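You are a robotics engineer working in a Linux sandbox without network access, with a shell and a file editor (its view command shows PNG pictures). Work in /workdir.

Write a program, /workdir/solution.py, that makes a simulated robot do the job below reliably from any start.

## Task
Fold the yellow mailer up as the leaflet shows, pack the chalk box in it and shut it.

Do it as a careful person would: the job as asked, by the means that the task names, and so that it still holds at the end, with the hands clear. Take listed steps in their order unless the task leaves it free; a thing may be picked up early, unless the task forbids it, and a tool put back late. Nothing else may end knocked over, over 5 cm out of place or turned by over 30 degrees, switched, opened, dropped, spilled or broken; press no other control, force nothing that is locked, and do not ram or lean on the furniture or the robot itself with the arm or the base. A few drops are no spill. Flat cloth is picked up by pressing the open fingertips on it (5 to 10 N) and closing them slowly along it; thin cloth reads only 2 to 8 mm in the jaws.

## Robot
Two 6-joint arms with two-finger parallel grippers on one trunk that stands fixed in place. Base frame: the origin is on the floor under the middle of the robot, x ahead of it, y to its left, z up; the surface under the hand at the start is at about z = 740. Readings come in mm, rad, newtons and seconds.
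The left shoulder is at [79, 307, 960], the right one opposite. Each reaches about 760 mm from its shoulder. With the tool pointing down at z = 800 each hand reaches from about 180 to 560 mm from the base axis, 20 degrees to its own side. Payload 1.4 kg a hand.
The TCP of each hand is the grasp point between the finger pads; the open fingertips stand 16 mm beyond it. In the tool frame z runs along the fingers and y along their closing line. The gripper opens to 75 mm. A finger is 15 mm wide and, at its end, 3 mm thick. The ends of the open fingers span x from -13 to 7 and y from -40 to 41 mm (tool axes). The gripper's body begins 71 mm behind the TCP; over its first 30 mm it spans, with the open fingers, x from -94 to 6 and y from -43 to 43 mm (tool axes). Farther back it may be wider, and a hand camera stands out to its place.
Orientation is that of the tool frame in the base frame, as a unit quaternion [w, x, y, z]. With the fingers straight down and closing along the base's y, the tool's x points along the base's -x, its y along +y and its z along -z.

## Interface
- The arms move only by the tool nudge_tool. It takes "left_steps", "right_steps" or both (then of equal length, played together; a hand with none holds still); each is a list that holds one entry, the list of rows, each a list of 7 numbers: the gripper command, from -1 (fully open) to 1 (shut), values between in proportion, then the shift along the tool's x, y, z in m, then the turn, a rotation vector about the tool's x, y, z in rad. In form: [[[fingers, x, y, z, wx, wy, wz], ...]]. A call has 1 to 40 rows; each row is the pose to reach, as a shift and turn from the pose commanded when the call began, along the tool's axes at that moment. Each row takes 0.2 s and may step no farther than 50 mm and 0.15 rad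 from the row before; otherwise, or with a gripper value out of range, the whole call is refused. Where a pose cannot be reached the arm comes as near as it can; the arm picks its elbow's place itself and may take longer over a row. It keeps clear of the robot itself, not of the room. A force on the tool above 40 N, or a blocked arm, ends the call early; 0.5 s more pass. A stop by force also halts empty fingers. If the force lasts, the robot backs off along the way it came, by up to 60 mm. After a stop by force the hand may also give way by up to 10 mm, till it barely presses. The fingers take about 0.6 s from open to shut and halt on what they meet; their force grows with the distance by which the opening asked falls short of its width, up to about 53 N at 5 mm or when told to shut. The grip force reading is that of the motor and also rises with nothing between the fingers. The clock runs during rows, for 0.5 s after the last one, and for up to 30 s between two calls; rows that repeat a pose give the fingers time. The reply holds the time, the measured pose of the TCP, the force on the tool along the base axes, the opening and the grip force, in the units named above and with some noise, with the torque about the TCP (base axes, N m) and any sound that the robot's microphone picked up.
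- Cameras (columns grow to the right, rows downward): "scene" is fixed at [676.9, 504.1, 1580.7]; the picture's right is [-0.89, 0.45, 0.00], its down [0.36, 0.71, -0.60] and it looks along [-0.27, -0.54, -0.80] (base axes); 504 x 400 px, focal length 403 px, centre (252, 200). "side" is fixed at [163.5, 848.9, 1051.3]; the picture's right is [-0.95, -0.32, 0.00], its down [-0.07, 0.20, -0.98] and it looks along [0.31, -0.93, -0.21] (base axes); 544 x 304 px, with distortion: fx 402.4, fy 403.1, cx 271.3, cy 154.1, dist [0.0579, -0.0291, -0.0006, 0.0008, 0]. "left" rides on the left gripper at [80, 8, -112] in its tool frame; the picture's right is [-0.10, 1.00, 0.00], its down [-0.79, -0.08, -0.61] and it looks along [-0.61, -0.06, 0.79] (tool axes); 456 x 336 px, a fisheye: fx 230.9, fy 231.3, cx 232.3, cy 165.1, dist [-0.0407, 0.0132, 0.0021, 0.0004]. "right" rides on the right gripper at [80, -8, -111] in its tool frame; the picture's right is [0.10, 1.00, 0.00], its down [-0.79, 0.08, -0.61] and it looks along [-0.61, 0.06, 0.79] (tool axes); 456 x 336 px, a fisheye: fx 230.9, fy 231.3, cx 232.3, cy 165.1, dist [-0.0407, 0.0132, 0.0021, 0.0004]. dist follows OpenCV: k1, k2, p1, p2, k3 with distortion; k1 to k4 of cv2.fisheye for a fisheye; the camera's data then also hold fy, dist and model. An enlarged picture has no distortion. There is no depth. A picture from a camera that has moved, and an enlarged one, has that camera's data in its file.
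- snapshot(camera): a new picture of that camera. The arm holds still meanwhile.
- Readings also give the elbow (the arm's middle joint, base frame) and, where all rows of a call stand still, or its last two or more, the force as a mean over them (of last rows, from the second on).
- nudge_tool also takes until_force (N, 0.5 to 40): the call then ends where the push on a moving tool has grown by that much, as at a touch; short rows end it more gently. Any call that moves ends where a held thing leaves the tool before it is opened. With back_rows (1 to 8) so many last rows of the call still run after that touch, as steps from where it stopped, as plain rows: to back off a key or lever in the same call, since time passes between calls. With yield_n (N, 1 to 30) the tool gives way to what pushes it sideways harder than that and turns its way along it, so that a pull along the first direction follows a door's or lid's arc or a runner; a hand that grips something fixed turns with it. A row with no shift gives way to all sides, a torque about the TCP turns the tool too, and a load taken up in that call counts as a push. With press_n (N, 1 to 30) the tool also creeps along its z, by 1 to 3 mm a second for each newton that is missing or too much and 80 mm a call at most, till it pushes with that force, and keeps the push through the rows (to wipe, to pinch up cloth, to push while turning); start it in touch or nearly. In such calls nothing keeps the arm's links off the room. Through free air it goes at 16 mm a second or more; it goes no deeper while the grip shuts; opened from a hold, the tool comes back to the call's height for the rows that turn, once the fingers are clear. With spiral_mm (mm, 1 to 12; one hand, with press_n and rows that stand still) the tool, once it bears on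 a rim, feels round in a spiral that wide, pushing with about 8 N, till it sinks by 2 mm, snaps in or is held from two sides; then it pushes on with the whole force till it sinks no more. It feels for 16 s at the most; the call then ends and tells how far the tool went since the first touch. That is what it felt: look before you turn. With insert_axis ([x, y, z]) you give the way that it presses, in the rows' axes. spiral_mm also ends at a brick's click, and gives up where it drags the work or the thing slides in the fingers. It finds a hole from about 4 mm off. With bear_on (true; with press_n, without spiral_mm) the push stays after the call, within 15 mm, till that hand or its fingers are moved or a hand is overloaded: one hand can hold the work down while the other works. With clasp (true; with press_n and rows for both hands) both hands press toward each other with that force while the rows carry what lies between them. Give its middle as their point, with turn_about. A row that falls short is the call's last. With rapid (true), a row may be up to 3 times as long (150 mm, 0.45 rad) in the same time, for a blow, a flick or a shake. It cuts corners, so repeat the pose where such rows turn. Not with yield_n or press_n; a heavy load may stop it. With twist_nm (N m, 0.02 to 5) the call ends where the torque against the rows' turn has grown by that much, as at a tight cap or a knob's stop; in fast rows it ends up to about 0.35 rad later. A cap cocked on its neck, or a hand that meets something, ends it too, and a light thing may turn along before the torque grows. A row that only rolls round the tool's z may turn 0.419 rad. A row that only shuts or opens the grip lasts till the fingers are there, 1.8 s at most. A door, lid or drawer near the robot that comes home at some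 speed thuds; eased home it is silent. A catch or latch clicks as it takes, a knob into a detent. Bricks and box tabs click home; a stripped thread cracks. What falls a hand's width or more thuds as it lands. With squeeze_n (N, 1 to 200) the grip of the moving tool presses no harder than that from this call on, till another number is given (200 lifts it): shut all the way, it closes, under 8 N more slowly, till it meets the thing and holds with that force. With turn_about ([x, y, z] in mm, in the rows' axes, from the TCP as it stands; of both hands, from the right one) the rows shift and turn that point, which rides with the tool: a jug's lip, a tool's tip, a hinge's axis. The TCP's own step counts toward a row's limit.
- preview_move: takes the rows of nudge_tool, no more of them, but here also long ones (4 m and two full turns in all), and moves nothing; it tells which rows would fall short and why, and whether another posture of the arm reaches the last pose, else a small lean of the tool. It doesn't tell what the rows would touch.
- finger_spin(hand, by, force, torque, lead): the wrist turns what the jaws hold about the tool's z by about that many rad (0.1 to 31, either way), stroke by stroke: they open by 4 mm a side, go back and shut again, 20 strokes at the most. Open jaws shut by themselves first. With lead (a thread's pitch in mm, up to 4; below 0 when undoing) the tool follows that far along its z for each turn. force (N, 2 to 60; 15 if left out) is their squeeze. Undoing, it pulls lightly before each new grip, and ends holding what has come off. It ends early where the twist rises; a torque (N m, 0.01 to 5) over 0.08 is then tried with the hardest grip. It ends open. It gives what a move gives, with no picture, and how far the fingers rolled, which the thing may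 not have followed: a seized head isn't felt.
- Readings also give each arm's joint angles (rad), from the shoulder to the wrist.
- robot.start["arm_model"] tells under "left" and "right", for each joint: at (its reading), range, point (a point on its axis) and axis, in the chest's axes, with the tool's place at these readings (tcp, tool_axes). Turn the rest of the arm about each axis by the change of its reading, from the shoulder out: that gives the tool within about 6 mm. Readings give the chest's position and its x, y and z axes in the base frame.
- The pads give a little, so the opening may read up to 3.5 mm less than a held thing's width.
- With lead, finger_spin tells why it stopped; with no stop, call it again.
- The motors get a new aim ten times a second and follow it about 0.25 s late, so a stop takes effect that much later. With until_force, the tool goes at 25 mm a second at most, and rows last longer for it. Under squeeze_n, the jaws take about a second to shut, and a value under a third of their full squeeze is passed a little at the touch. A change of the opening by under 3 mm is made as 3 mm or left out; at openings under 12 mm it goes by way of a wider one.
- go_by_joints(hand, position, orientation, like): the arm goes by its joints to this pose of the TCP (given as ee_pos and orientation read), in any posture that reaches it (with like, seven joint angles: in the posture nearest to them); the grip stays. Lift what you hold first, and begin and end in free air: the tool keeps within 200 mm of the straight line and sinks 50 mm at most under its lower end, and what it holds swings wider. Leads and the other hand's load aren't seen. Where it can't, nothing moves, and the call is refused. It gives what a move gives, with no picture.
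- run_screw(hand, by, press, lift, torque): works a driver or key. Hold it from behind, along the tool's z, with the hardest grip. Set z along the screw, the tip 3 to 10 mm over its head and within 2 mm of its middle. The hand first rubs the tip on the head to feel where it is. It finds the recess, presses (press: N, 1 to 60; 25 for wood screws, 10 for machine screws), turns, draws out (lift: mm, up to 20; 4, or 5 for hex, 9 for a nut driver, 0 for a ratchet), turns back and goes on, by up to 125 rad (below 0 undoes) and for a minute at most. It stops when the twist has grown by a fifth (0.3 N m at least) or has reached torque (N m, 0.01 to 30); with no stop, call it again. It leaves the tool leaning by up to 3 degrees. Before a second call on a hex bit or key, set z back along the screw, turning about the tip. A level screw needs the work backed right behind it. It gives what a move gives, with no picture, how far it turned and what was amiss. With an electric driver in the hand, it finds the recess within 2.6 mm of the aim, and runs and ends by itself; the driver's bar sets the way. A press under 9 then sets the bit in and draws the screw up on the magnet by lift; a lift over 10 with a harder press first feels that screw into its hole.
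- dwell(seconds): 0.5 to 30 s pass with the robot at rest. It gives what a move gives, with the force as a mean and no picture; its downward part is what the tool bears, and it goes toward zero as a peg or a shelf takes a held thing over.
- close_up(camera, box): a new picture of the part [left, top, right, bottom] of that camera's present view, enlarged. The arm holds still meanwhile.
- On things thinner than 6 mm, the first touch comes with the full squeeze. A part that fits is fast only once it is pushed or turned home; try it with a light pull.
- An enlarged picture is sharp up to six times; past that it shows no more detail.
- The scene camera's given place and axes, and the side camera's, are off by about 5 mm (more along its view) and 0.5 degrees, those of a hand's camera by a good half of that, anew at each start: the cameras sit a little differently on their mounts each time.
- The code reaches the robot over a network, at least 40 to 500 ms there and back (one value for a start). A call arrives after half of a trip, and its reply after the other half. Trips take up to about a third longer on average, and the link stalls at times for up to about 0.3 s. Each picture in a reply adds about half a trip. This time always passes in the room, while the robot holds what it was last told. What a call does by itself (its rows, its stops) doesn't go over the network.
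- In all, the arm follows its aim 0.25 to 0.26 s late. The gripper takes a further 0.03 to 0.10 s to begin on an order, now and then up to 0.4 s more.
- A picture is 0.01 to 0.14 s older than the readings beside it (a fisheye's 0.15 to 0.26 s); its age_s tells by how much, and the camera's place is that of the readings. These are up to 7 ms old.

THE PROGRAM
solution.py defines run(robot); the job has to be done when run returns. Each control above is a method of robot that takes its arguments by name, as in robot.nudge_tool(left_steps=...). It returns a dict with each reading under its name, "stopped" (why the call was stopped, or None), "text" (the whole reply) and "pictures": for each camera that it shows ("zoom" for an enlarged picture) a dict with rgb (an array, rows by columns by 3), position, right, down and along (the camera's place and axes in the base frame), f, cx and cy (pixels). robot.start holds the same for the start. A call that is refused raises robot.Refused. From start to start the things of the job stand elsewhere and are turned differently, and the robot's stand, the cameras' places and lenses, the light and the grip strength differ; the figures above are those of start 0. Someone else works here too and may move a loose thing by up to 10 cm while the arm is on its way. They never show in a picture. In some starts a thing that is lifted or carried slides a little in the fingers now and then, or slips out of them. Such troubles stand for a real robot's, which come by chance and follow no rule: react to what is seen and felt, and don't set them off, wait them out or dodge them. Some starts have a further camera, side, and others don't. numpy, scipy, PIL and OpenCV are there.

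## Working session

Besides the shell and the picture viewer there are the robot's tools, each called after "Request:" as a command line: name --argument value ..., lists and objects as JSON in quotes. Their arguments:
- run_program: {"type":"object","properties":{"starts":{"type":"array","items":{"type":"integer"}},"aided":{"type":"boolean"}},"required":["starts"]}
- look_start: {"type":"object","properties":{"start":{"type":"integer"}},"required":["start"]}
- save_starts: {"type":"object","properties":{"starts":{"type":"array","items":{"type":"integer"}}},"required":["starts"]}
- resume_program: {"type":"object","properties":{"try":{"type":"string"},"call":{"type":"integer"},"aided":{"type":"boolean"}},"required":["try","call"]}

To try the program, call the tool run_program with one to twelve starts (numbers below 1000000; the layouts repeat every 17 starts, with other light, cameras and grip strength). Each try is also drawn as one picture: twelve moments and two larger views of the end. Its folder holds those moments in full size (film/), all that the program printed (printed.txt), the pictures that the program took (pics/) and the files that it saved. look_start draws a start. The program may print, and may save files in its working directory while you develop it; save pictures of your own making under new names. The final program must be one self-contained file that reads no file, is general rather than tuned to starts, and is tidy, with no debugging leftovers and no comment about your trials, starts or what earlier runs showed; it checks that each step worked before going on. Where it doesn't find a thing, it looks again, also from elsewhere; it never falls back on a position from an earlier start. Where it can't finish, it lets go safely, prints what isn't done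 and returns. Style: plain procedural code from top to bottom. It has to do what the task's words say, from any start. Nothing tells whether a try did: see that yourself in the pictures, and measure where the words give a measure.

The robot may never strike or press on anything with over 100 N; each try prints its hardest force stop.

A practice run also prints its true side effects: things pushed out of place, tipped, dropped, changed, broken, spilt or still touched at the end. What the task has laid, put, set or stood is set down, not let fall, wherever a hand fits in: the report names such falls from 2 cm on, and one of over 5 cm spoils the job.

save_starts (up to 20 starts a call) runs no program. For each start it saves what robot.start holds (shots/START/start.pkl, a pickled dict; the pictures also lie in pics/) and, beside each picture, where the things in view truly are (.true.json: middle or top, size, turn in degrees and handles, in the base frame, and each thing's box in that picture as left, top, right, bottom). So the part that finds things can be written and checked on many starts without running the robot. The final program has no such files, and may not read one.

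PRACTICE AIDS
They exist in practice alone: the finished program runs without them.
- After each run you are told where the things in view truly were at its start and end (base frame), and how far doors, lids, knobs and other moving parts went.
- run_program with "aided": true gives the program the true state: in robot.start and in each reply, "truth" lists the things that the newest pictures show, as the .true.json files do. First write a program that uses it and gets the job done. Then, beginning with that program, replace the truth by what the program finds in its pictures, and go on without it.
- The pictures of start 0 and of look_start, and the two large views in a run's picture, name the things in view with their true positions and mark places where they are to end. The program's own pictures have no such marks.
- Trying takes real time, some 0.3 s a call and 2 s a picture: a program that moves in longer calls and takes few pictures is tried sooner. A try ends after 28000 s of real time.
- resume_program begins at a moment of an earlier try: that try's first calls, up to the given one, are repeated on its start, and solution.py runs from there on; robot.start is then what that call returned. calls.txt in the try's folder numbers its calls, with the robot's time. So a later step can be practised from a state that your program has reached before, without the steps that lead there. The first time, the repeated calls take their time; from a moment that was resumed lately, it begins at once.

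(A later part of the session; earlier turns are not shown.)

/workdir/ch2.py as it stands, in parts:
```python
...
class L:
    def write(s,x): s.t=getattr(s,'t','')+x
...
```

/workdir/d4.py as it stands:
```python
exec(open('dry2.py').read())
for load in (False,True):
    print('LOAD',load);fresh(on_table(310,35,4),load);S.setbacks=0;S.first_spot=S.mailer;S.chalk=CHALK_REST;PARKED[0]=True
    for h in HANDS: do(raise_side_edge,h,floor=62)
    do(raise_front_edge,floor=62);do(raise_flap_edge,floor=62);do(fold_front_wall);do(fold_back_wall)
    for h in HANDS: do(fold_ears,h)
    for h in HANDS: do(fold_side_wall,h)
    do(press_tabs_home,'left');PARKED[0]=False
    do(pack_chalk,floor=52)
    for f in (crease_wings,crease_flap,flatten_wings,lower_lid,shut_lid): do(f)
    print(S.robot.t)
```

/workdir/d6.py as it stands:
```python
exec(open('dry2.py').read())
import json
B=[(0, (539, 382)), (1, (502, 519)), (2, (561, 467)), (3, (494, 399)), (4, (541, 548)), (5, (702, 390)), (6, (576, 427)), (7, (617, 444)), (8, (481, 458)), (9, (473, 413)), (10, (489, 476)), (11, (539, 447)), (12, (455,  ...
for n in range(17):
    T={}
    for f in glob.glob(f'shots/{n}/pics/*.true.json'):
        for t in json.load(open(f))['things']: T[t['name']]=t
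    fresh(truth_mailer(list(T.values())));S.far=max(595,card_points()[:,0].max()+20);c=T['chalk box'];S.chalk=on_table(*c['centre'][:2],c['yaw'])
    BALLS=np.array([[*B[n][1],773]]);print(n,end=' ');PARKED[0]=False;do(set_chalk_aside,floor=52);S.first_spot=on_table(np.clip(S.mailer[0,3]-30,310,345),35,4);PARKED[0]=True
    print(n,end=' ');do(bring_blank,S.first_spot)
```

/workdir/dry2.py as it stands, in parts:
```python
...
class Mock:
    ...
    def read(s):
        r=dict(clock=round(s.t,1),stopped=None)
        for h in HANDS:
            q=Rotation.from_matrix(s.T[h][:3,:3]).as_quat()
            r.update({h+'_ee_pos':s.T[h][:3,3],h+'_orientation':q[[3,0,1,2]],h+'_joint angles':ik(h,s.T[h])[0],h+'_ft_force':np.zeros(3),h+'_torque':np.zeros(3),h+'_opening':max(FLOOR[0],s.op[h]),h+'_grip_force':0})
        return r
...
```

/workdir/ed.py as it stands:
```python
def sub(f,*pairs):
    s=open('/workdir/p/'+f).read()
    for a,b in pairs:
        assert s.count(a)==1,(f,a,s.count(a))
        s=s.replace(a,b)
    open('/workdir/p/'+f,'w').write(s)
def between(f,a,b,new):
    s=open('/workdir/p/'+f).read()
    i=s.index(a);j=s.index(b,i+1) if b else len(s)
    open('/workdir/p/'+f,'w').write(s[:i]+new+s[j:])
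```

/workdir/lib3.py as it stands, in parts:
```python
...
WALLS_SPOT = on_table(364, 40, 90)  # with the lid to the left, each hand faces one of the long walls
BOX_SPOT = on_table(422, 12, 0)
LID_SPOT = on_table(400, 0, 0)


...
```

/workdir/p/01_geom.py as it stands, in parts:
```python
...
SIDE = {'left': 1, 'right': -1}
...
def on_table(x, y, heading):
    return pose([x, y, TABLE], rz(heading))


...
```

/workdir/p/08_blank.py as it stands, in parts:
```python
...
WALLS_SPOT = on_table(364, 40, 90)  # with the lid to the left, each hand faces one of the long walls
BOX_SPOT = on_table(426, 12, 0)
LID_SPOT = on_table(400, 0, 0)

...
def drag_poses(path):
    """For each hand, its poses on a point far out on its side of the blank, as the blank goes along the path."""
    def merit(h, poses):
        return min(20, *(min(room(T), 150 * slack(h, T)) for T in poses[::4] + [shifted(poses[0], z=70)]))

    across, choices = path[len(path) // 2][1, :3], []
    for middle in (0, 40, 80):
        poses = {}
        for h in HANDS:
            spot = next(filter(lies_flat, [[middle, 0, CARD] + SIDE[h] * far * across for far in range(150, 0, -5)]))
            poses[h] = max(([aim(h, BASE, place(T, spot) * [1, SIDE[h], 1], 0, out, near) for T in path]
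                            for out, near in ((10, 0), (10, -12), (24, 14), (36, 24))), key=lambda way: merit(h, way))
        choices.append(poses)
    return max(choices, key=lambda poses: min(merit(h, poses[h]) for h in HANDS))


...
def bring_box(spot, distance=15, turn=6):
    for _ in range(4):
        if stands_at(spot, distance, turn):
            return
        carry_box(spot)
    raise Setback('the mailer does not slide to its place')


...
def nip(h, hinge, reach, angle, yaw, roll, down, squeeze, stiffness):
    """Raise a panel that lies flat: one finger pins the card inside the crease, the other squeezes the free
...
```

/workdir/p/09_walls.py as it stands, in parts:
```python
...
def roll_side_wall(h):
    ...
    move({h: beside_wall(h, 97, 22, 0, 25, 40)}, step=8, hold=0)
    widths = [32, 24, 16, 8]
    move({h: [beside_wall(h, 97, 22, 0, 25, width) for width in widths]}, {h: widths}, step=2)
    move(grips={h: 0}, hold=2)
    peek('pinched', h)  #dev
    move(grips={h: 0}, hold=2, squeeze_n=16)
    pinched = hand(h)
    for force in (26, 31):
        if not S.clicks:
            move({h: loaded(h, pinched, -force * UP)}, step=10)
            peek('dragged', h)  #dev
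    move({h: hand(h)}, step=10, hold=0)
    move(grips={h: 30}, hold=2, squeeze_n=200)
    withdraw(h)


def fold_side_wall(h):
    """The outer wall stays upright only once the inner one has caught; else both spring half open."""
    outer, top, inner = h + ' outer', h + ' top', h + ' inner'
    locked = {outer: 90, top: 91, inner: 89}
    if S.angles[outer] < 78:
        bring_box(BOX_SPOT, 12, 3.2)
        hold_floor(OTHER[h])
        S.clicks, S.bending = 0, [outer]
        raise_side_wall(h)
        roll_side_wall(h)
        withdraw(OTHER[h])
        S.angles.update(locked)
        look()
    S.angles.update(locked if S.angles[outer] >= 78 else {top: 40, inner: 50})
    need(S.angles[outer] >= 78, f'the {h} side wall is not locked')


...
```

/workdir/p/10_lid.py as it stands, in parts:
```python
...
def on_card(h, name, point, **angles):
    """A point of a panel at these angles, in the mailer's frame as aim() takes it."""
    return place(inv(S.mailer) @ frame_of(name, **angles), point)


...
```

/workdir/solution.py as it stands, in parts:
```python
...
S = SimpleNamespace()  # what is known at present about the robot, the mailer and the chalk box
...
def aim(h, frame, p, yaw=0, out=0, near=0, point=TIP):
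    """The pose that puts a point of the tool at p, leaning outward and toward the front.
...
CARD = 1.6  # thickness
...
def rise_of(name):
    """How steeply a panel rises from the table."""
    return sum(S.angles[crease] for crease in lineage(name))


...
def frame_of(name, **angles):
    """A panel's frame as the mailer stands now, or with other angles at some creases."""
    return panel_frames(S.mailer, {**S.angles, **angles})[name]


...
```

```bash
cd /workdir && cat p/04_vision.py p/05_calib.py
```

```text
# ---------------------------------------------------------------- pictures

def project(view, points, camera=None):
    """Pixels of points of the base frame, and whether they lie in the picture."""
    lens = view.lens
    x, y, z = np.moveaxis(place(inv(view.pose if camera is None else camera), points), -1, 0)
    if lens.get('model') == 'fisheye':
        radius = np.hypot(x, y) + 1e-9
        angle = np.arctan2(radius, z)
        scale, ahead = angle * np.polyval([*lens['dist'][::-1], 1], angle ** 2) / radius, angle < 1.0
    else:
        scale, ahead = 1 / np.maximum(z, 20), z > 20
    u = lens['cx'] - 0.5 + lens['f'] * x * scale
    v = lens['cy'] - 0.5 + lens.get('fy', lens['f']) * y * scale
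    height, width = lens['rgb'].shape[:2]
    return np.stack([u, v], -1), ahead & (u > 2) & (u < width - 3) & (v > 2) & (v < height - 3)


def sample(image, pixels):
    return cv2.remap(image, pixels.astype('f4'), None, cv2.INTER_LINEAR)


def hidden_by_robot(view):
    parts = [] if view.camera in HANDS else [block((-60, 186), (-425, 425), (810, 872))]
    for h in HANDS:
        gripper = [place(hand(h), part) for part in hand_parts(opening(h))]
        parts += gripper[:4]
        if h != view.camera:
            q = S.reading[h + '_joint angles']
            joints = place(correction(h, q), chain(h, q)[2])
            ball = 42 * unit(block(*[(-1, 1)] * 3))
            parts += gripper[4:] + [np.vstack([a + ball, (a + b) / 2 + ball, b + ball]) for a, b in zip(joints, joints[1:])]
    mask = np.zeros(view.lens['rgb'].shape[:2], 'u1')
    for part in parts:
        pixels, inside = project(view, part)
        if inside.any() or place(inv(view.pose), part)[:, 2].min() > 20:
            cv2.fillConvexPoly(mask, cv2.convexHull(np.clip(pixels, -9999, 9999).astype('i4')), 1)
    return cv2.dilate(mask, np.ones((5, 5))) > 0


def camera_pose(view):
    """Where the camera of a view truly stood, by the errors found so far."""
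    if view.camera == 'scene':
        return S.scene_error @ view.given
    errors = S.errors[view.camera]
    return correction(view.camera, view.q) @ view.given @ pose(errors[6:9], rotv(np.radians(errors[9:12])))


def make_view(camera, lens):
    """A picture with its colours sorted: card is 1 on yellow, -1 off it, and 0 where the robot hides the scene."""
    view = SimpleNamespace(camera=camera, lens=lens, q=S.reading.get(camera + '_joint angles'),
                           given=from_axes(lens['position'], [lens['right'], lens['down'], lens['along']]))
    view.pose = camera_pose(view)
    red, green, blue = cv2.split(cv2.GaussianBlur(lens['rgb'].astype('f4'), (0, 0), 0.8))
    clear = (~hidden_by_robot(view)).astype('f4')
    yellow = (np.minimum(red, green) - blue > 0.28 * (red + 8)) & (green < red)
    view.card = np.where(yellow, clear, -clear)
    view.green = np.where((green > 1.3 * red + 2) & (green > 1.12 * blue), clear, -clear)
    view.yellowness, view.light = (red + green) / 2 - blue, np.log(red + green + 20)
    return view


def hand_view(h):
    return make_view(h, S.robot.snapshot(camera=h)['pictures'][h])


def scene_view(middle, radius):
    """An enlarged picture from the fixed camera of what lies round a point."""
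    (u, v), _ = project(S.scene, middle)
    height, width = S.scene.card.shape
    half = min(0.5, radius * S.scene.lens['f'] / np.linalg.norm(middle - S.scene.pose[:3, 3]) / height)
    u, v = np.clip(u / width, half, 1 - half), np.clip(v / height, half, 1 - half)
    box = [int(width * (u - half)), int(height * (v - half)), int(width * (u + half)), int(height * (v + half))]
    return make_view('scene', S.robot.close_up(camera='scene', box=box)['pictures']['zoom'])


# ---------------------------------------------------------------- fitting the panels to the pictures

def find_edges(view, frames, reach, camera=None):
    """Pair the rim points that should show in a view with the edges found within reach (mm) of them.

    A rim shows either against the room (outline) or against card that is lit differently.
    """
    eye = (view.pose if camera is None else camera)[:3, 3]
    points = carry(frames, RIM_PANEL, RIM['rim'])
    outward = carry(frames, RIM_PANEL, RIM['rim'] + RIM['outward']) - points
    normal = carry(frames, RIM_PANEL, RIM['rim'] + UP) - points
    along = np.cross(normal, outward)
    across = unit(np.cross(along, points - eye))
    across *= np.sign((across * outward).sum(1))[:, None]
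    face = CARD / 2 * np.sign((across * normal).sum(1))[:, None]
    edge = points + face * normal
    pixels, shown = project(view, edge, camera)
    shown &= first_hit(frames, eye, points - 1.5 * outward)[0] > -3
    behind, behind_normal = first_hit(frames, eye, edge + 3 * across)
    outline = (behind > 999) & (first_hit(frames, eye, edge + 6 * across)[0] > 999)
    facing = normal * np.sign(((eye - points) * normal).sum(1))[:, None]
    shown &= outline | (behind < 999) & ((behind_normal * facing).sum(1) < 0.85)
    shown &= (across * outward).sum(1) > 0.15

    tangent = unit(project(view, edge + along, camera)[0] - pixels)
    direction = np.c_[tangent[:, 1], -tangent[:, 0]]
    scale = ((project(view, edge + across, camera)[0] - pixels) * direction).sum(1)
    direction, scale = direction * np.sign(scale)[:, None], np.abs(scale)
    half = int(2 * reach * np.median(scale)) + 7
    offsets = np.arange(-half, half + 1) / 2
    lines = pixels[:, None] + offsets[:, None] * direction[:, None]
    card, yellowness, light = (sample(image, lines) for image in (view.card, view.yellowness, view.light))
    shown &= np.abs(card[:, half - 4]) + np.abs(card[:, half + 4]) > 1.2

    inner, outer, offsets = card[:, :-10], card[:, 10:], offsets[5:-5]
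    drop = (yellowness[:, 3:-7] - yellowness[:, 7:-3]) / (np.abs(yellowness[:, :-10]) + 10)
    shade = np.abs(light[:, 3:-7] - light[:, 7:-3])
    strength = np.where(outline[:, None], drop, 2 * shade)
    fitting = (inner > 0.5) & (outer * np.where(outline, -1, 1)[:, None] > 0.5) & (strength > 0.12)
    peaks = fitting[:, 1:-1] & (strength[:, 1:-1] >= strength[:, :-2]) & (strength[:, 1:-1] >= strength[:, 2:])
    best = (peaks * strength[:, 1:-1] / (1 + (2 * offsets[1:-1] / offsets[-1]) ** 2)).argmax(1) + 1
    a, b, c = (strength[np.arange(len(best)), best + k] for k in (-1, 0, 1))
    offset = offsets[best] + np.clip((a - c) / (4 * (a - 2 * b + c) - 1e-6), -0.3, 0.3)
    found = shown & peaks.any(1)
    weight = np.where(outline, 1, 0.5)
    return SimpleNamespace(panels=RIM_PANEL[found], points=(RIM['rim'] + face * UP)[found],
                           pixels=(pixels + offset[:, None] * direction)[found],
                           gauge=(direction * (weight / (scale + 1e-6))[:, None])[found],
                           found=np.bincount(RIM_PANEL, weight * found, len(PANELS)),
                           missed=np.bincount(RIM_PANEL, weight ** 2 * (shown & ~found), len(PANELS)))


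def edge_errors(view, frames, edges, camera=None):
    """By how many mm the rim points miss their edges."""
    return ((project(view, carry(frames, edges.panels, edges.points), camera)[0] - edges.pixels) * edges.gauge).sum(1)


def soften(errors, scale):
    """Errors whose squares grow only slowly beyond scale, so that wrong pairs do little harm."""
    return np.sign(errors) * np.sqrt(np.log1p((errors / scale) ** 2))


def search_mailer(views, angles, around, span, turn, step=12):
    """The place within span (mm) and turn of around at which the most of the mailer lies on yellow."""
    frames = panel_frames(BASE, angles)
    points = np.vstack([place(frames[name], panel.face) for name, panel in PANELS.items()])
    grid = np.arange(-(span // step), span // step + 1) * step
    spots = around[:3, 3] + np.array([(x, y, 0) for x in grid for y in grid])
    best = -np.inf, around
    for heading in heading_of(around) + np.linspace(-turn, turn, 2 * int(turn / 6) + 1):
        score = 0
        for view in views:
            pixels, inside = project(view, spots[:, None] + points @ rz(heading).T)
            score = score + (sample(view.card, pixels) * inside).mean(1)
        if score.max() > best[0]:
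            best = score.max(), pose(spots[score.argmax()], rz(heading))
    return best[1], best[0]


def fit_mailer(views, mailer, angles, doubts, reaches):
    """Refine the mailer's place, and those angles for which a doubt (degrees) is given."""
    def unpack(x):
        changed = {name: angles[name] + change for name, change in zip(doubts, x[3:])}
        return mailer @ pose([x[0], x[1], 0], rz(x[2] / 2)), {**angles, **changed}

    def errors(x):
        frames = panel_frames(*unpack(x))
        misses = np.concatenate([edge_errors(view, frames, found) for view, found in zip(views, edges)])
        return np.r_[soften(misses, max(1, reach / 4)), 2 * x / spread]

    x, spread = np.zeros(3 + len(doubts)), np.array([20, 20, 20, *doubts.values()])
    for reach in reaches:
        edges = [find_edges(view, panel_frames(*unpack(x)), reach) for view in views]
        x = least_squares(errors, x, max_nfev=6, x_scale=3.0).x
    return unpack(x)


def silhouette(view, frames):
    """The pixels of a view that the panels cover."""
    mask = np.zeros(view.card.shape, 'u1')
    pixels = np.round(project(view, carry(frames, RIM_PANEL, RIM['rim']))[0].clip(-9999, 9999)).astype('i4')
    for k in range(len(PANELS)):
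        cv2.fillPoly(mask, [pixels[RIM_PANEL == k]], 1)
    return mask


def yellow_covered(views, mailer, angles):
    """How many more square cm of yellow than of other things the panels cover in the views."""
    frames = panel_frames(mailer, angles)
    return sum(view.card[silhouette(view, frames) > 0].sum() * (gap(view.pose, mailer)[0] / view.lens['f'] / 10) ** 2
               for view in views)


def yellow_left_over(view, mailer, angles):
    """The share of the yellow patch round the mailer that its panels do not account for."""
    mask = silhouette(view, panel_frames(mailer, angles))
    labels = cv2.connectedComponents((view.card > 0).astype('u1'))[1]
    patch = np.isin(labels, labels[mask > 0]) & (labels > 0)
    return (patch & (cv2.dilate(mask, np.ones((7, 7))) == 0)).sum() / (patch.sum() + 500)


def support(views, mailer, angles, reach=2):
    """For each panel, how many of the expected edges are found, and how many are missed."""
    edges = [find_edges(view, panel_frames(mailer, angles), reach) for view in views]
    return sum(found.found for found in edges), sum(found.missed for found in edges)


# ---------------------------------------------------------------- finding the arms' errors from the flat blank

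SURVEY = ((0, 10, 0), (-70, 10, 5), (0, 45, 5), (45, 20, 25), (-115, 25, 15), (-30, 15, -15), (0, 10, 38),
          (-90, 40, 30), (25, 58, 10))  # yaw, outward lean and lean to the front of the hands


def viewpoint(h, target, lean, middle, distances, things):
    """A pose, turned as asked and on its own side of middle, from which the hand's camera sees the target."""
    R = aim(h, BASE, np.zeros(3), *lean)[:3, :3]
    for distance in distances:
        for ahead, aside in ((22, 0), (22, 18), (35, 0), (10, 0), (35, 18), (10, 18), (22, 32), (35, 32), (10, 32)):
            for way in (1, -1):
                sight = R @ ry(-ahead) @ rx(way * aside) @ UP
                T = pose(target - distance * sight - R @ [80, 8 * SIDE[h], -112], R)
                x, y, z = place(T, np.vstack(hand_parts(0))).T
                if (z.min() > TABLE + 85 and x.min() > 110 and ((y - middle) * SIDE[h]).min() > 40
                        and clearance(T, things) > 40 and slack(h, T) > 0.15):
                    return T
    return None


def sight_blank(view, mailer, reaches):
    """The pose of a view's camera relative to the flat blank, with the weights that it deserves."""
    frames, x = panel_frames(mailer, FLAT), np.zeros(6)

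    def camera(x):
        return view.pose @ pose(x[:3], rotv(x[3:] / 200))

    def errors(x):
        return np.r_[soften(edge_errors(view, frames, edges, camera(x)), max(0.7, reach / 5)), x / 12]

    for reach in reaches:
        edges = find_edges(view, frames, reach, camera(x))
        fit = least_squares(errors, x, max_nfev=8, x_scale=3.0)
        x = fit.x
    spread = np.linalg.inv(fit.jac.T @ fit.jac) + 0.3 ** 2 * np.eye(6)
    return SimpleNamespace(view=view, camera=camera(x), relative=inv(mailer) @ camera(x),
                           weights=np.linalg.inv(np.linalg.cholesky(spread)),
                           good=edges.found.sum() > max(50, 2 * edges.missed.sum()))


def fit_errors(surveys):
    """Fit both arms' errors, and the blank's place in each survey, to all sightings. Gives the last one's misfits."""
    sightings = [(k, s, weight_torques(s.view.camera, s.view.q), inv(fk(s.view.camera, s.view.q)) @ s.view.given)
                 for k, survey in enumerate(surveys) for s in survey.sightings if s.good]

    def unpack(x):
        return ({h: USUAL_ERRORS + ERROR_SPREAD * x[24 * i:24 * i + 24] for i, h in enumerate(HANDS)},
                [survey.mailer @ pose([a, b, 0], rz(c)) for survey, (a, b, c) in zip(surveys, x[48:].reshape(-1, 3))])

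    def misfits(x):
        errors, mailers = unpack(x)
        rows = []
        for k, sighting, weight, mount in sightings:
            h, q = sighting.view.camera, sighting.view.q
            e = errors[h]
            camera = bent(h, q, e[:6] + e[12:18] * weight, e) @ mount @ pose(e[6:9], rotv(np.radians(e[9:12])))
            D = inv(mailers[k] @ sighting.relative) @ camera
            rows.append(sighting.weights @ np.r_[D[:3, 3], 200 * rotvec(D[:3, :3])])
        return np.array(rows)

    x = np.r_[np.concatenate([(S.errors[h] - USUAL_ERRORS) / ERROR_SPREAD for h in HANDS]), np.zeros(3 * len(surveys))]
    trust = np.ones((len(sightings), 1))
    for _ in range(3):
        x = least_squares(lambda x: np.r_[(trust * misfits(x)).ravel(), x[:48], x[48:] / 50], x, max_nfev=3).x
        sizes = np.linalg.norm(misfits(x), axis=1)
        trust = 1 / np.hypot(1, sizes / 5)[:, None]
    S.errors, mailers = unpack(x)
    for survey, mailer in zip(surveys, mailers):
        survey.mailer = mailer
    return sizes[[k == len(surveys) - 1 for k, *_ in sightings]]


def survey_blank():
    """View the flat blank from many sides, fitting the errors anew now and then."""
    survey = SimpleNamespace(mailer=S.mailer, sightings=[])
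    target = place(S.mailer, [50, 0, 0])
    middle = np.clip(target[1], -60, 140)
    for k, lean in enumerate(SURVEY):
        goals = {h: viewpoint(h, target, lean, middle, (290, 340, 400, 460), obstacles()) for h in HANDS}
        goals = {h: T for h, T in goals.items() if T is not None}
        if goals:
            travel(goals, dict.fromkeys(goals, 0), hold=2)
        for view in map(hand_view, goals):
            seeming = search_mailer([view], FLAT, survey.mailer, 72, 12)[0]
            survey.sightings.append(sight_blank(view, seeming, (28, 18, 10, 6, 4, 3)))
        if k == 1 and not S.surveys and any(s.good for s in survey.sightings):
            fit_errors([survey])
    need(sum(s.good for s in survey.sightings) > 7, 'the blank is not seen well enough')
    fit_errors(S.surveys + [survey])
    for sighting in survey.sightings:
        sighting.view.pose = camera_pose(sighting.view)
    survey.sightings = [sight_blank(s.view, survey.mailer, (10, 6, 4, 3)) for s in survey.sightings]
    return survey, fit_errors(S.surveys + [survey])


def calibrate():
    before = S.errors
    try:
        survey, misfits = survey_blank()
        note(f'survey {len(survey.sightings)} misfits {misfits.round(0).astype(int)}')  #dev
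        dump('survey', survey)  #dev
        need((misfits < 8).sum() > max(7, 0.75 * len(survey.sightings)), 'the views of the blank do not agree')
    except Setback:
        S.errors = before
        raise
    S.surveys.append(survey)
    S.mailer = survey.mailer
```

```bash
cd /workdir && cat > e.py <<'EOF'
from ed import *
sub('08_blank.py',("BOX_SPOT = on_table(426, 12, 0)\n","BOX_SPOT = on_table(422, 12, 0)\nSIDES_SPOT = on_table(426, 12, 0)  # far enough from the robot's body for a hand to bear down hard\n"),
("""            spot = next(filter(lies_flat, [[middle, 0, CARD] + SIDE[h] * far * across for far in range(150, 0, -5)]))
""","""            spots = [[middle, 0, CARD] + SIDE[h] * far * across for far in range(150, 40, -5)]
            spot = next(filter(lies_flat, spots), spots[-1])
"""))
sub('09_walls.py',("bring_box(BOX_SPOT, 12, 3.2)","bring_box(SIDES_SPOT, 12, 3.2)"))
EOF
python3 e.py; cat > mkfinal.sh <<'EOF'
cd /workdir; cat p/[0-9]*.py | grep -v '#dev$' | cat -s > /tmp/f.py
python3 - <<'PY'
import re,ast
s=open('/workdir/p/01_geom.py').read()
import glob
parts=[''.join(l for l in open(f) if not l.rstrip().endswith('#dev')).strip('\n') for f in sorted(glob.glob('/workdir/p/[0-9]*.py'))]
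s='\n\n\n'.join(parts)+'\n'
open('/workdir/solution.py','w').write(s)
t=ast.parse(s)
names=[n.id for n in ast.walk(t) if isinstance(n,ast.Name)]
loads={n.id for n in ast.walk(t) if isinstance(n,ast.Name) and isinstance(n.ctx,ast.Load)}
import builtins
defs={n.name for n in ast.walk(t) if isinstance(n,(ast.FunctionDef,ast.ClassDef))}|{n.id for n in ast.walk(t) if isinstance(n,ast.Name) and isinstance(n.ctx,ast.Store)}|{a.arg for n in ast.walk(t) if isinstance(n,ast.arguments) for a in n.args+n.kwonlyargs+[x for x in(n.vararg,n.kwarg) if x]}|{(a.asname or a.name) for n in ast.walk(t) if isinstance(n,(ast.Import,ast.ImportFrom)) for a in n.names}|{n.name for n in ast.walk(t) if isinstance(n,ast.ExceptHandler)}
print('undefined',loads-defs-set(dir(builtins)));print('unused',defs-loads-{'run','_',None})
for f in ast.walk(t):
    if isinstance(f,ast.FunctionDef):
        L={n.id for n in ast.walk(f) if isinstance(n,ast.Name) and isinstance(n.ctx,ast.Load)}
        U=({n.id for n in ast.walk(f) if isinstance(n,ast.Name) and isinstance(n.ctx,ast.Store)}|{a.arg for a in f.args.args})-L-{'_'}
        if U: print('unused in',f.name,U)
print(len(s.splitlines()),'lines; long:',[(i+1,len(l)) for i,l in enumerate(s.splitlines()) if len(l)>120])
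print(re.findall(r'.*(?:dev|peek|note\(|open\(|pickle|truth).*',s))
PY
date
EOF
sh mk.sh; python3 d4.py > d4_after.txt 2>&1; diff d4_before.txt d4_after.txt | cut -c1-200 | head -30; python3 d6.py 2>&1 | tail -20 | cut -c1-200; sh mkfinal.sh
```

```text
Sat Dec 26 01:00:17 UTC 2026
6,11c6,11
< fold_front_wall  60s 33c arms=21@swing_wall:1306 1/1 L[-75, -43, -65] R[1, 43, -58] 
< fold_back_wall  105s 52c l:ball=18@get_under:1351 [455 500] at[418. 480. 801.] tool[-115.   37. -135.] arms=40@swing_wall:1306 2/2 L[-50, -43, -58] R[-9, 43, -72] 
< fold_ears ('left',) 92s 42c arms=44@fold_ear:1432 2/2 L[97, 0, -109] R[-2, 42, -78] 
< fold_ears ('right',) 72s 34c r:chalk=8@fold_ear:1431 arms=43@fold_ear:1432 2/2 L[-2, -42, -84] R[97, 5, -109] 
< fold_side_wall ('left',) 53s 29c arms=43@roll_side_wall:1503 3/3 L[-96, -69, -166] R[-90, 73, -165] 
< fold_side_wall ('right',) 53s 29c arms=45@roll_side_wall:1503 3/3 L[-94, -70, -172] R[-92, 71, -163] 
---
> fold_front_wall  60s 33c arms=21@swing_wall:1308 1/1 L[-75, -43, -65] R[1, 43, -58] 
> fold_back_wall  105s 52c l:ball=18@get_under:1353 [455 500] at[418. 480. 801.] tool[-115.   37. -135.] arms=40@swing_wall:1308 2/2 L[-50, -43, -58] R[-9, 43, -72] 
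> fold_ears ('left',) 92s 42c arms=44@fold_ear:1434 2/2 L[97, 0, -109] R[-2, 42, -78] 
> fold_ears ('right',) 72s 34c r:chalk=8@fold_ear:1433 arms=43@fold_ear:1434 2/2 L[-2, -42, -84] R[97, 5, -109] 
> fold_side_wall ('left',) 54s 30c arms=43@roll_side_wall:1505 3/3 L[-96, -69, -166] R[-90, 73, -165] 
> fold_side_wall ('right',) 54s 30c arms=45@roll_side_wall:1505 3/3 L[-94, -70, -172] R[-92, 71, -163] 
18,19c18,19
< shut_lid  51s 21c l:far=10@tuck_flap:1735 
< 786.9000000000002
---
> shut_lid  51s 21c l:far=10@tuck_flap:1740 
> 789.1000000000003
29,30c29,30
< fold_side_wall ('left',) 66s 29c  
< fold_side_wall ('right',) 66s 29c  
---
> fold_side_wall ('left',) 68s 30c  
> fold_side_wall ('right',) 68s 30c  
38c38
< 849.8999999999996
---
> 853.6999999999998
7 set_chalk_aside  18s 9c  
7 bring_blank  14s 6c  
8 set_chalk_aside  19s 9c  
8 bring_blank  13s 6c  
9 set_chalk_aside  18s 9c  
9 bring_blank  13s 6c  
10 set_chalk_aside  18s 9c  
10 bring_blank  14s 6c  
11 set_chalk_aside  17s 9c  
11 bring_blank  14s 6c  
12 set_chalk_aside  19s 9c  
12 bring_blank  15s 6c  
13 set_chalk_aside  18s 9c  
13 bring_blank  14s 6c  
14 set_chalk_aside  18s 9c  
14 bring_blank  17s 6c  
15 set_chalk_aside  18s 9c r:body=0@pick_up_chalk:1095 r:far=9@set_chalk_aside:1111 
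15 bring_blank  13s 6c  
16 set_chalk_aside  17s 9c  
16 bring_blank  14s 6c  
undefined set()
unused set()
unused in on_card {'h'}
1822 lines; long: [(637, 124), (1244, 124), (1707, 121)]
[]
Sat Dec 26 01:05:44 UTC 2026
```

```bash
cd /workdir && sed -n '637p;1244p;1707p' solution.py; grep -n "on_card" solution.py; sed -n '/^TRIES/,$p' solution.py; grep -n -i "start\b\|run \|tried\|earlier" solution.py | grep '#\|"""'
```

```text
            parts += gripper[4:] + [np.vstack([a + ball, (a + b) / 2 + ball, b + ball]) for a, b in zip(joints, joints[1:])]
        nip(h, S.mailer @ hinge, reach, rise_of(name), yaw, roll, down, squeeze * (1, 0.87, 1.1)[S.setbacks % 3], stiffness)
        force = frame_of('flap', lid=to_lid, flap=to_flap)[:3, 2] * 0.04 * max(0, to_flap - max(flap, 0.5 * to_flap - 6))
1663:def on_card(h, name, point, **angles):
1671:        return aim(h, S.mailer, on_card(h, 'lid', [217.6, 0, -1], lid=lid) + up * UP, 0, 0, 64, np.array([5.5, 0, -6]))
1690:    T = aim(h, S.mailer, on_card(h, 'lid', [165, 8, -off], lid=lid), -90, 16, -3, fingertip(width / 2))
1700:        p = on_card(h, 'flap', [243.6, 8, -off], lid=lid, flap=flap)
TRIES = 7  # for each step


def begin(robot):
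    S.robot, S.reading, S.arm_model = robot, robot.start, robot.start['arm_model']
    S.rest_chain = {h: chain(h, S.arm_model[h]['at']) for h in HANDS}
    S.errors, S.scene_error, S.surveys = dict.fromkeys(HANDS, USUAL_ERRORS), BASE, []
    S.aim, S.grip = {h: read_pose(h) for h in HANDS}, {h: opening(h) for h in HANDS}
    S.adrift, S.clicks = set(), 0
    S.mailer, S.angles, S.bending, S.chalk = on_table(370, 100, 0), dict(FLAT), (), None
    S.far = 595  # the table is free up to here, and as far as the blank reaches at first
    S.scene = make_view('scene', robot.start['pictures']['scene'])


def let_go():
    """Come free of whatever the hands touch or hold."""
    low = [h for h in HANDS if clearance(hand(h), obstacles(), opening(h)) < 30]
    move({h: hand(h) for h in HANDS}, hold=0)
    pinching = {h: min(75, opening(h) + 25) for h in HANDS if opening(h) > S.grip[h] + 0.6}
    if pinching:
        move(grips=pinching, hold=2, squeeze_n=200)
    if low:
        withdraw(*low)


def insist(step, *args):
    """Do a step; after a setback let go, look at everything again and try anew."""
    for S.setbacks in range(TRIES):
        try:
            return step(*args)
        except (Setback, S.robot.Refused) as trouble:
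            with suppress(Setback, S.robot.Refused):
                let_go()
                look()
            need(S.setbacks < TRIES - 1, str(trouble))
            print('Trying again:', str(trouble)[:90])


def get_bearings():
    S.angles = dict(FLAT)
    find_blank()
    calibrate()
    align_scene_camera()
    S.first_spot = on_table(np.clip(S.mailer[0, 3] - 30, 310, 345), 35, 4)


def prepare_blank():
    """Bring the blank before the robot, and learn the arms' errors there as well."""
    S.angles = dict(FLAT)
    bring_blank(S.first_spot)
    calibrate()


def run(robot):
    begin(robot)
    try:
        insist(get_bearings)
        insist(set_chalk_aside)
        insist(prepare_blank)
        for h in HANDS:
            insist(raise_side_edge, h)
        insist(raise_front_edge)
        insist(raise_flap_edge)
        insist(fold_front_wall)
        insist(fold_back_wall)
        for h in HANDS:
            insist(fold_ears, h)
        for h in HANDS:
            insist(fold_side_wall, h)
            insist(press_tabs_home, h)
        insist(pack_chalk)
        insist(crease_wings)
        insist(crease_flap)
        insist(flatten_wings)
        insist(lower_lid)
        insist(shut_lid)
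        print('The chalk box is packed and the mailer is shut.')
    except Setback as trouble:
        print('The job is not done:', trouble)
    with suppress(Setback, robot.Refused):
        park(*HANDS)
57:    """Even steps of at most this size after start, up to end."""
```

```bash
cd /workdir && cat > e.py <<'EOF'
from ed import *
sub('04_vision.py',("""            parts += gripper[4:] + [np.vstack([a + ball, (a + b) / 2 + ball, b + ball]) for a, b in zip(joints, joints[1:])]
""","""            links = [np.vstack([a + ball, (a + b) / 2 + ball, b + ball]) for a, b in zip(joints, joints[1:])]
            parts += gripper[4:] + links
"""))
sub('08_blank.py',("""        nip(h, S.mailer @ hinge, reach, rise_of(name), yaw, roll, down, squeeze * (1, 0.87, 1.1)[S.setbacks % 3], stiffness)
""","""        squeeze *= (1, 0.87, 1.1)[S.setbacks % 3]
        nip(h, S.mailer @ hinge, reach, rise_of(name), yaw, roll, down, squeeze, stiffness)
"""))
sub('09_walls.py',("        if not S.clicks:\n","        if S.clicks < 2:\n"))
sub('10_lid.py',("def on_card(h, name, point","def on_card(name, point"),("on_card(h, 'lid', [217.6","on_card('lid', [217.6"),("on_card(h, 'lid', [165","on_card('lid', [165"),("on_card(h, 'flap'","on_card('flap'"),
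("in the mailer's frame as aim() takes it.","in the mailer's frame."),
("""        force = frame_of('flap', lid=to_lid, flap=to_flap)[:3, 2] * 0.04 * max(0, to_flap - max(flap, 0.5 * to_flap - 6))
""","""        spring = 0.04 * max(0, to_flap - max(flap, 0.5 * to_flap - 6))
        force = spring * frame_of('flap', lid=to_lid, flap=to_flap)[:3, 2]
"""))
EOF
python3 e.py; sh mk.sh; timeout 280 python3 d4.py 2>&1 | tail -5 | cut -c1-150; sh mkfinal.sh; cp solution.py sol_071.py
```

```text
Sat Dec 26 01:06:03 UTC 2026
crease_flap  27s 9c  
flatten_wings  20s 7c  
lower_lid  27s 6c  
shut_lid  54s 21c  
853.6999999999998
undefined set()
unused set()
1825 lines; long: []
[]
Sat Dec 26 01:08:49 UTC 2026
```

Request:
run_program --starts '[200,201,202,203,204,205,206,207,208,209,213,216]'

```text
start 200: the program ran to its end; ended at 1434 s after 593 calls; force stops 0; side effects: none; picture: runs/071_start200/film.png
truly, at the start (base frame, mm): yellow mailer middle [278.0, 150.0, 741.0], turned -81.0 degrees; chalk box middle [292.0, -92.0, 753.0], turned 59.0 degrees; yellow mailer inside top [282.0, 151.0, 742.0], turned -81.0 degrees; yellow mailer left back ear middle [340.0, 278.0, 741.0], turned to 0.0 degrees (shut 90.0, open 0.0); yellow mailer left inner wall middle [251.0, 326.0, 741.0], turned to 0.0 degrees (shut 90.0, open 0.0); yellow mailer left wall top middle [256.0, 299.0, 741.0], turned to 0.0 degrees (shut 90.0, open 0.0); yellow mailer left outer wall middle [260.0, 271.0, 741.0], turned to -0.0 degrees (shut 90.0, open 0.0); yellow mailer left lid wing middle [425.0, 280.0, 741.0], turned to 0.0 degrees (shut 90.0, open 0.0); yellow mailer back wall middle [359.0, 162.0, 741.0], turned to -0.0 degrees (shut 90.0, open 0.0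); yellow mailer left front ear middle [181.0, 255.0, 741.0], turned to -0.0 degrees (shut 90.0, open 0.0); yellow mailer lid middle [439.0, 174.0, 741.0], turned to -0.0 degrees (shut 90.0, open 0.0); tennis ball middle [535.0, 476.0, 773.0], turned 71.0 degrees; yellow mailer tuck flap middle [516.0, 186.0, 741.0], turned to -0.0 degrees (shut 90.0, open 0.0); yellow mailer front wall middle [197.0, 138.0, 741.0], turned to 0.0 degrees (shut 90.0, open 0.0); yellow mailer right back ear middle [375.0, 45.0, 741.0], turned to 0.0 degrees (shut 90.0, open 0.0); yellow mailer right lid wing middle [457.0, 69.0, 741.0], turned to 0.0 degrees (shut 90.0, open 0.0)
truly, at the end (base frame, mm): yellow mailer middle [417.0, 3.0, 741.0], turned -90.0 degrees; chalk box middle [419.0, -16.0, 754.0], turned 90.0 degrees; yellow mailer inside top [421.0, 3.0, 742.0], turned -90.0 degrees; yellow mailer left wall top middle [417.0, 96.0, 793.0], turned to 89.9 degrees (shut 90.0, open 0.0); yellow mailer right wall top middle [416.0, -91.0, 793.0], turned to 92.7 degrees (shut 90.0, open 0.0); yellow mailer left front ear middle [385.0, 97.0, 766.0], turned to 89.5 degrees (shut 90.0, open 0.0); yellow mailer right front ear middle [384.0, -91.0, 766.0], turned to 89.5 degrees (shut 90.0, open 0.0); yellow mailer left outer wall middle [417.0, 99.0, 767.0], turned to 89.5 degrees (shut 90.0, open 0.0); yellow mailer right outer wall middle [416.0, -93.0, 767.0], turned to 89.5 degrees (shut 90.0, open 0.0); yellow mailer left inner wall middle [417.0, 94.0, 768.0], turned to 89.3 degrees (shut 90.0, open 0.0); yellow mailer left lid wing middle [416.0, 89.0, 772.0], turned to 93.6 degrees (shut 90.0, open 0.0); yellow mailer right lid wing middle [414.0, -84.0, 772.0], turned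 to 93.0 degrees (shut 90.0, open 0.0); yellow mailer right inner wall middle [416.0, -88.0, 767.0], turned to 86.5 degrees (shut 90.0, open 0.0); tennis ball middle [535.0, 476.0, 773.0], turned 71.0 degrees; yellow mailer left back ear middle [448.0, 96.0, 765.0], turned to 89.5 degrees (shut 90.0, open 0.0); yellow mailer right back ear middle [447.0, -91.0, 765.0], turned to 89.5 degrees (shut 90.0, open 0.0)
truly, parts that move: yellow mailer left back ear turns from 90 (shut) to 0 (open) degrees: 0 at the start, -27.6 to 149.5 on the way, 89.5 at the end; yellow mailer left inner wall turns from 90 (shut) to 0 (open) degrees: 0 at the start, -0.7 to 111.1 on the way, 89.3 at the end; yellow mailer left wall top turns from 90 (shut) to 0 (open) degrees: 0 at the start, -0.9 to 101.9 on the way, 89.9 at the end; yellow mailer left outer wall turns from 90 (shut) to 0 (open) degrees: -0 at the start, -0.2 to 90.5 on the way, 89.5 at the end; yellow mailer left lid wing turns from 90 (shut) to 0 (open) degrees: 0 at the start, 0 to 172.1 on the way, 93.6 at the end; yellow mailer back wall turns from 90 (shut) to 0 (open) degrees: -0 at the start, -0.2 to 151.9 on the way, 91.4 at the end; yellow mailer left front ear turns from 90 (shut) to 0 (open) degrees: -0 at the start, -27.3 to 147 on the way, 89.5 at the end; yellow mailer lid turns from 90 (shut) to 0 (open) degrees: -0 at the start, -13.3 to 90.7 on the way, 90.7 at the end
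Trying again: the edge of the front panel has not come up
The chalk box is packed and the mailer is shut.

start 201: the program ran to its end; ended at 1725 s after 601 calls; force stops 0; side effects: none; picture: runs/071_start201/film.png
truly, at the start (base frame, mm): yellow mailer middle [439.0, 271.0, 741.0], turned -111.0 degrees; chalk box middle [644.0, -101.0, 752.0], turned 151.0 degrees; yellow mailer inside top [443.0, 270.0, 742.0], turned -111.0 degrees; yellow mailer front wall middle [363.0, 300.0, 741.0], turned to 0.0 degrees (shut 90.0, open 0.0); yellow mailer left front ear middle [405.0, 410.0, 741.0], turned to -0.0 degrees (shut 90.0, open 0.0); yellow mailer right front ear middle [322.0, 189.0, 741.0], turned to -0.0 degrees (shut 90.0, open 0.0); yellow mailer left outer wall middle [482.0, 386.0, 741.0], turned to 0.0 degrees (shut 90.0, open 0.0); yellow mailer right outer wall middle [396.0, 157.0, 741.0], turned to 0.0 degrees (shut 90.0, open 0.0); yellow mailer left wall top middle [492.0, 412.0, 741.0], turned to 0.0 degrees (shut 90.0, open 0.0); yellow mailer right wall top middle [386.0, 131.0, 741.0], turned to 0.0 degrees (shut 90.0, open 0.0); yellow mailer back wall middle [516.0, 242.0, 741.0], turned to -0.0 degrees (shut 90.0, open 0.0); yellow mailer left inner wall middle [502.0, 438.0, 741.0], turned to 0.0 degrees (shut 90.0, open 0.0); yellow mailer right inner wall middle [377.0, 105.0, 741.0], turned to 0.0 degrees (shut 90.0, open 0.0); yellow mailer left back ear middle [556.0, 353.0, 741.0], turned to 0.0 degrees (shut 90.0, open 0.0); yellow mailer right back ear middle [473.0, 133.0, 741.0], turned to 0.0 degrees (shut 90.0, open 0.0); yellow mailer lid middle [592.0, 214.0, 741.0], turned to -0.0 degrees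 (shut 90.0, open 0.0)
truly, at the end (base frame, mm): yellow mailer middle [418.0, 9.0, 741.0], turned -90.0 degrees; chalk box middle [419.0, -5.0, 754.0], turned -90.0 degrees; yellow mailer left wall top middle [419.0, 103.0, 793.0], turned to 89.1 degrees (shut 90.0, open 0.0); yellow mailer left front ear middle [387.0, 103.0, 766.0], turned to 89.5 degrees (shut 90.0, open 0.0); yellow mailer right wall top middle [418.0, -85.0, 793.0], turned to 90.4 degrees (shut 90.0, open 0.0); yellow mailer left outer wall middle [419.0, 105.0, 767.0], turned to 89.5 degrees (shut 90.0, open 0.0); yellow mailer right front ear middle [386.0, -84.0, 766.0], turned to 89.5 degrees (shut 90.0, open 0.0); yellow mailer left inner wall middle [419.0, 100.0, 768.0], turned to 90.1 degrees (shut 90.0, open 0.0); yellow mailer left lid wing middle [417.0, 95.0, 772.0], turned to 94.8 degrees (shut 90.0, open 0.0); yellow mailer right outer wall middle [418.0, -87.0, 767.0], turned to 89.5 degrees (shut 90.0, open 0.0); yellow mailer right inner wall middle [418.0, -82.0, 767.0], turned to 88.8 degrees (shut 90.0, open 0.0); yellow mailer right lid wing middle [417.0, -77.0, 772.0], turned to 95.0 degrees (shut 90.0, open 0.0); yellow mailer left back ear middle [450.0, 103.0, 765.0], turned to 89.5 degrees (shut 90.0, open 0.0); yellow mailer right back ear middle [449.0, -84.0, 765.0], turned to 89.5 degrees (shut 90.0, open 0.0); yellow mailer lid middle [418.0, 9.0, 791.0], turned to 90.8 degrees (shut 90.0, open 0.0); yellow mailer front wall middle [362.0, 9.0, 767.0], turned to 89.1 degrees (shut 90.0, open 0.0)
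truly, parts that move: yellow mailer front wall turns from 90 (shut) to 0 (open) degrees: 0 at the start, -0.1 to 150.3 on the way, 89.1 at the end; yellow mailer left front ear turns from 90 (shut) to 0 (open) degrees: -0 at the start, -32 to 147.2 on the way, 89.5 at the end; yellow mailer right front ear turns from 90 (shut) to 0 (open) degrees: -0 at the start, -32 to 151.2 on the way, 89.5 at the end; yellow mailer left outer wall turns from 90 (shut) to 0 (open) degrees: 0 at the start, -0.2 to 90.5 on the way, 89.5 at the end; yellow mailer right outer wall turns from 90 (shut) to 0 (open) degrees: 0 at the start, -0.2 to 90.5 on the way, 89.5 at the end; yellow mailer left wall top turns from 90 (shut) to 0 (open) degrees: 0 at the start, -1 to 92.5 on the way, 89.1 at the end; yellow mailer right wall top turns from 90 (shut) to 0 (open) degrees: 0 at the start, -1.5 to 100.3 on the way, 90.4 at the end; yellow mailer back wall turns from 90 (shut) to 0 (open) degrees: -0 at the start, -0.1 to 151.2 on the way, 91.4 at the end
The chalk box is packed and the mailer is shut.

start 202: the program ran to its end; ended at 1595 s after 574 calls; force stops 0; side effects: none; picture: runs/071_start202/film.png
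truly, at the start (base frame, mm): yellow mailer middle [295.0, 62.0, 741.0], turned -64.0 degrees; chalk box middle [242.0, -260.0, 752.0], turned 35.0 degrees; yellow mailer inside top [299.0, 64.0, 742.0], turned -64.0 degrees; yellow mailer back wall middle [369.0, 99.0, 741.0], turned to -0.0 degrees (shut 90.0, open 0.0); yellow mailer left outer wall middle [241.0, 171.0, 741.0], turned to -0.0 degrees (shut 90.0, open 0.0); yellow mailer left back ear middle [315.0, 203.0, 741.0], turned to 0.0 degrees (shut 90.0, open 0.0); yellow mailer front wall middle [222.0, 26.0, 741.0], turned to 0.0 degrees (shut 90.0, open 0.0); yellow mailer lid middle [441.0, 135.0, 741.0], turned to -0.0 degrees (shut 90.0, open 0.0); yellow mailer left wall top middle [228.0, 197.0, 741.0], turned to 0.0 degrees (shut 90.0, open 0.0); yellow mailer right back ear middle [420.0, -8.0, 741.0], turned to 0.0 degrees (shut 90.0, open 0.0); yellow mailer right outer wall middle [349.0, -47.0, 741.0], turned to 0.0 degrees (shut 90.0, open 0.0); yellow mailer left front ear middle [171.0, 132.0, 741.0], turned to -0.0 degrees (shut 90.0, open 0.0); yellow mailer left lid wing middle [395.0, 231.0, 741.0], turned to 0.0 degrees (shut 90.0, open 0.0); yellow mailer left inner wall middle [216.0, 222.0, 741.0], turned to 0.0 degrees (shut 90.0, open 0.0); yellow mailer right wall top middle [362.0, -73.0, 741.0], turned to 0.0 degrees (shut 90.0, open 0.0); yellow mailer right front ear middle [275.0, -79.0, 741.0], turned to -0.0 degrees (shut 90.0, open 0.0)
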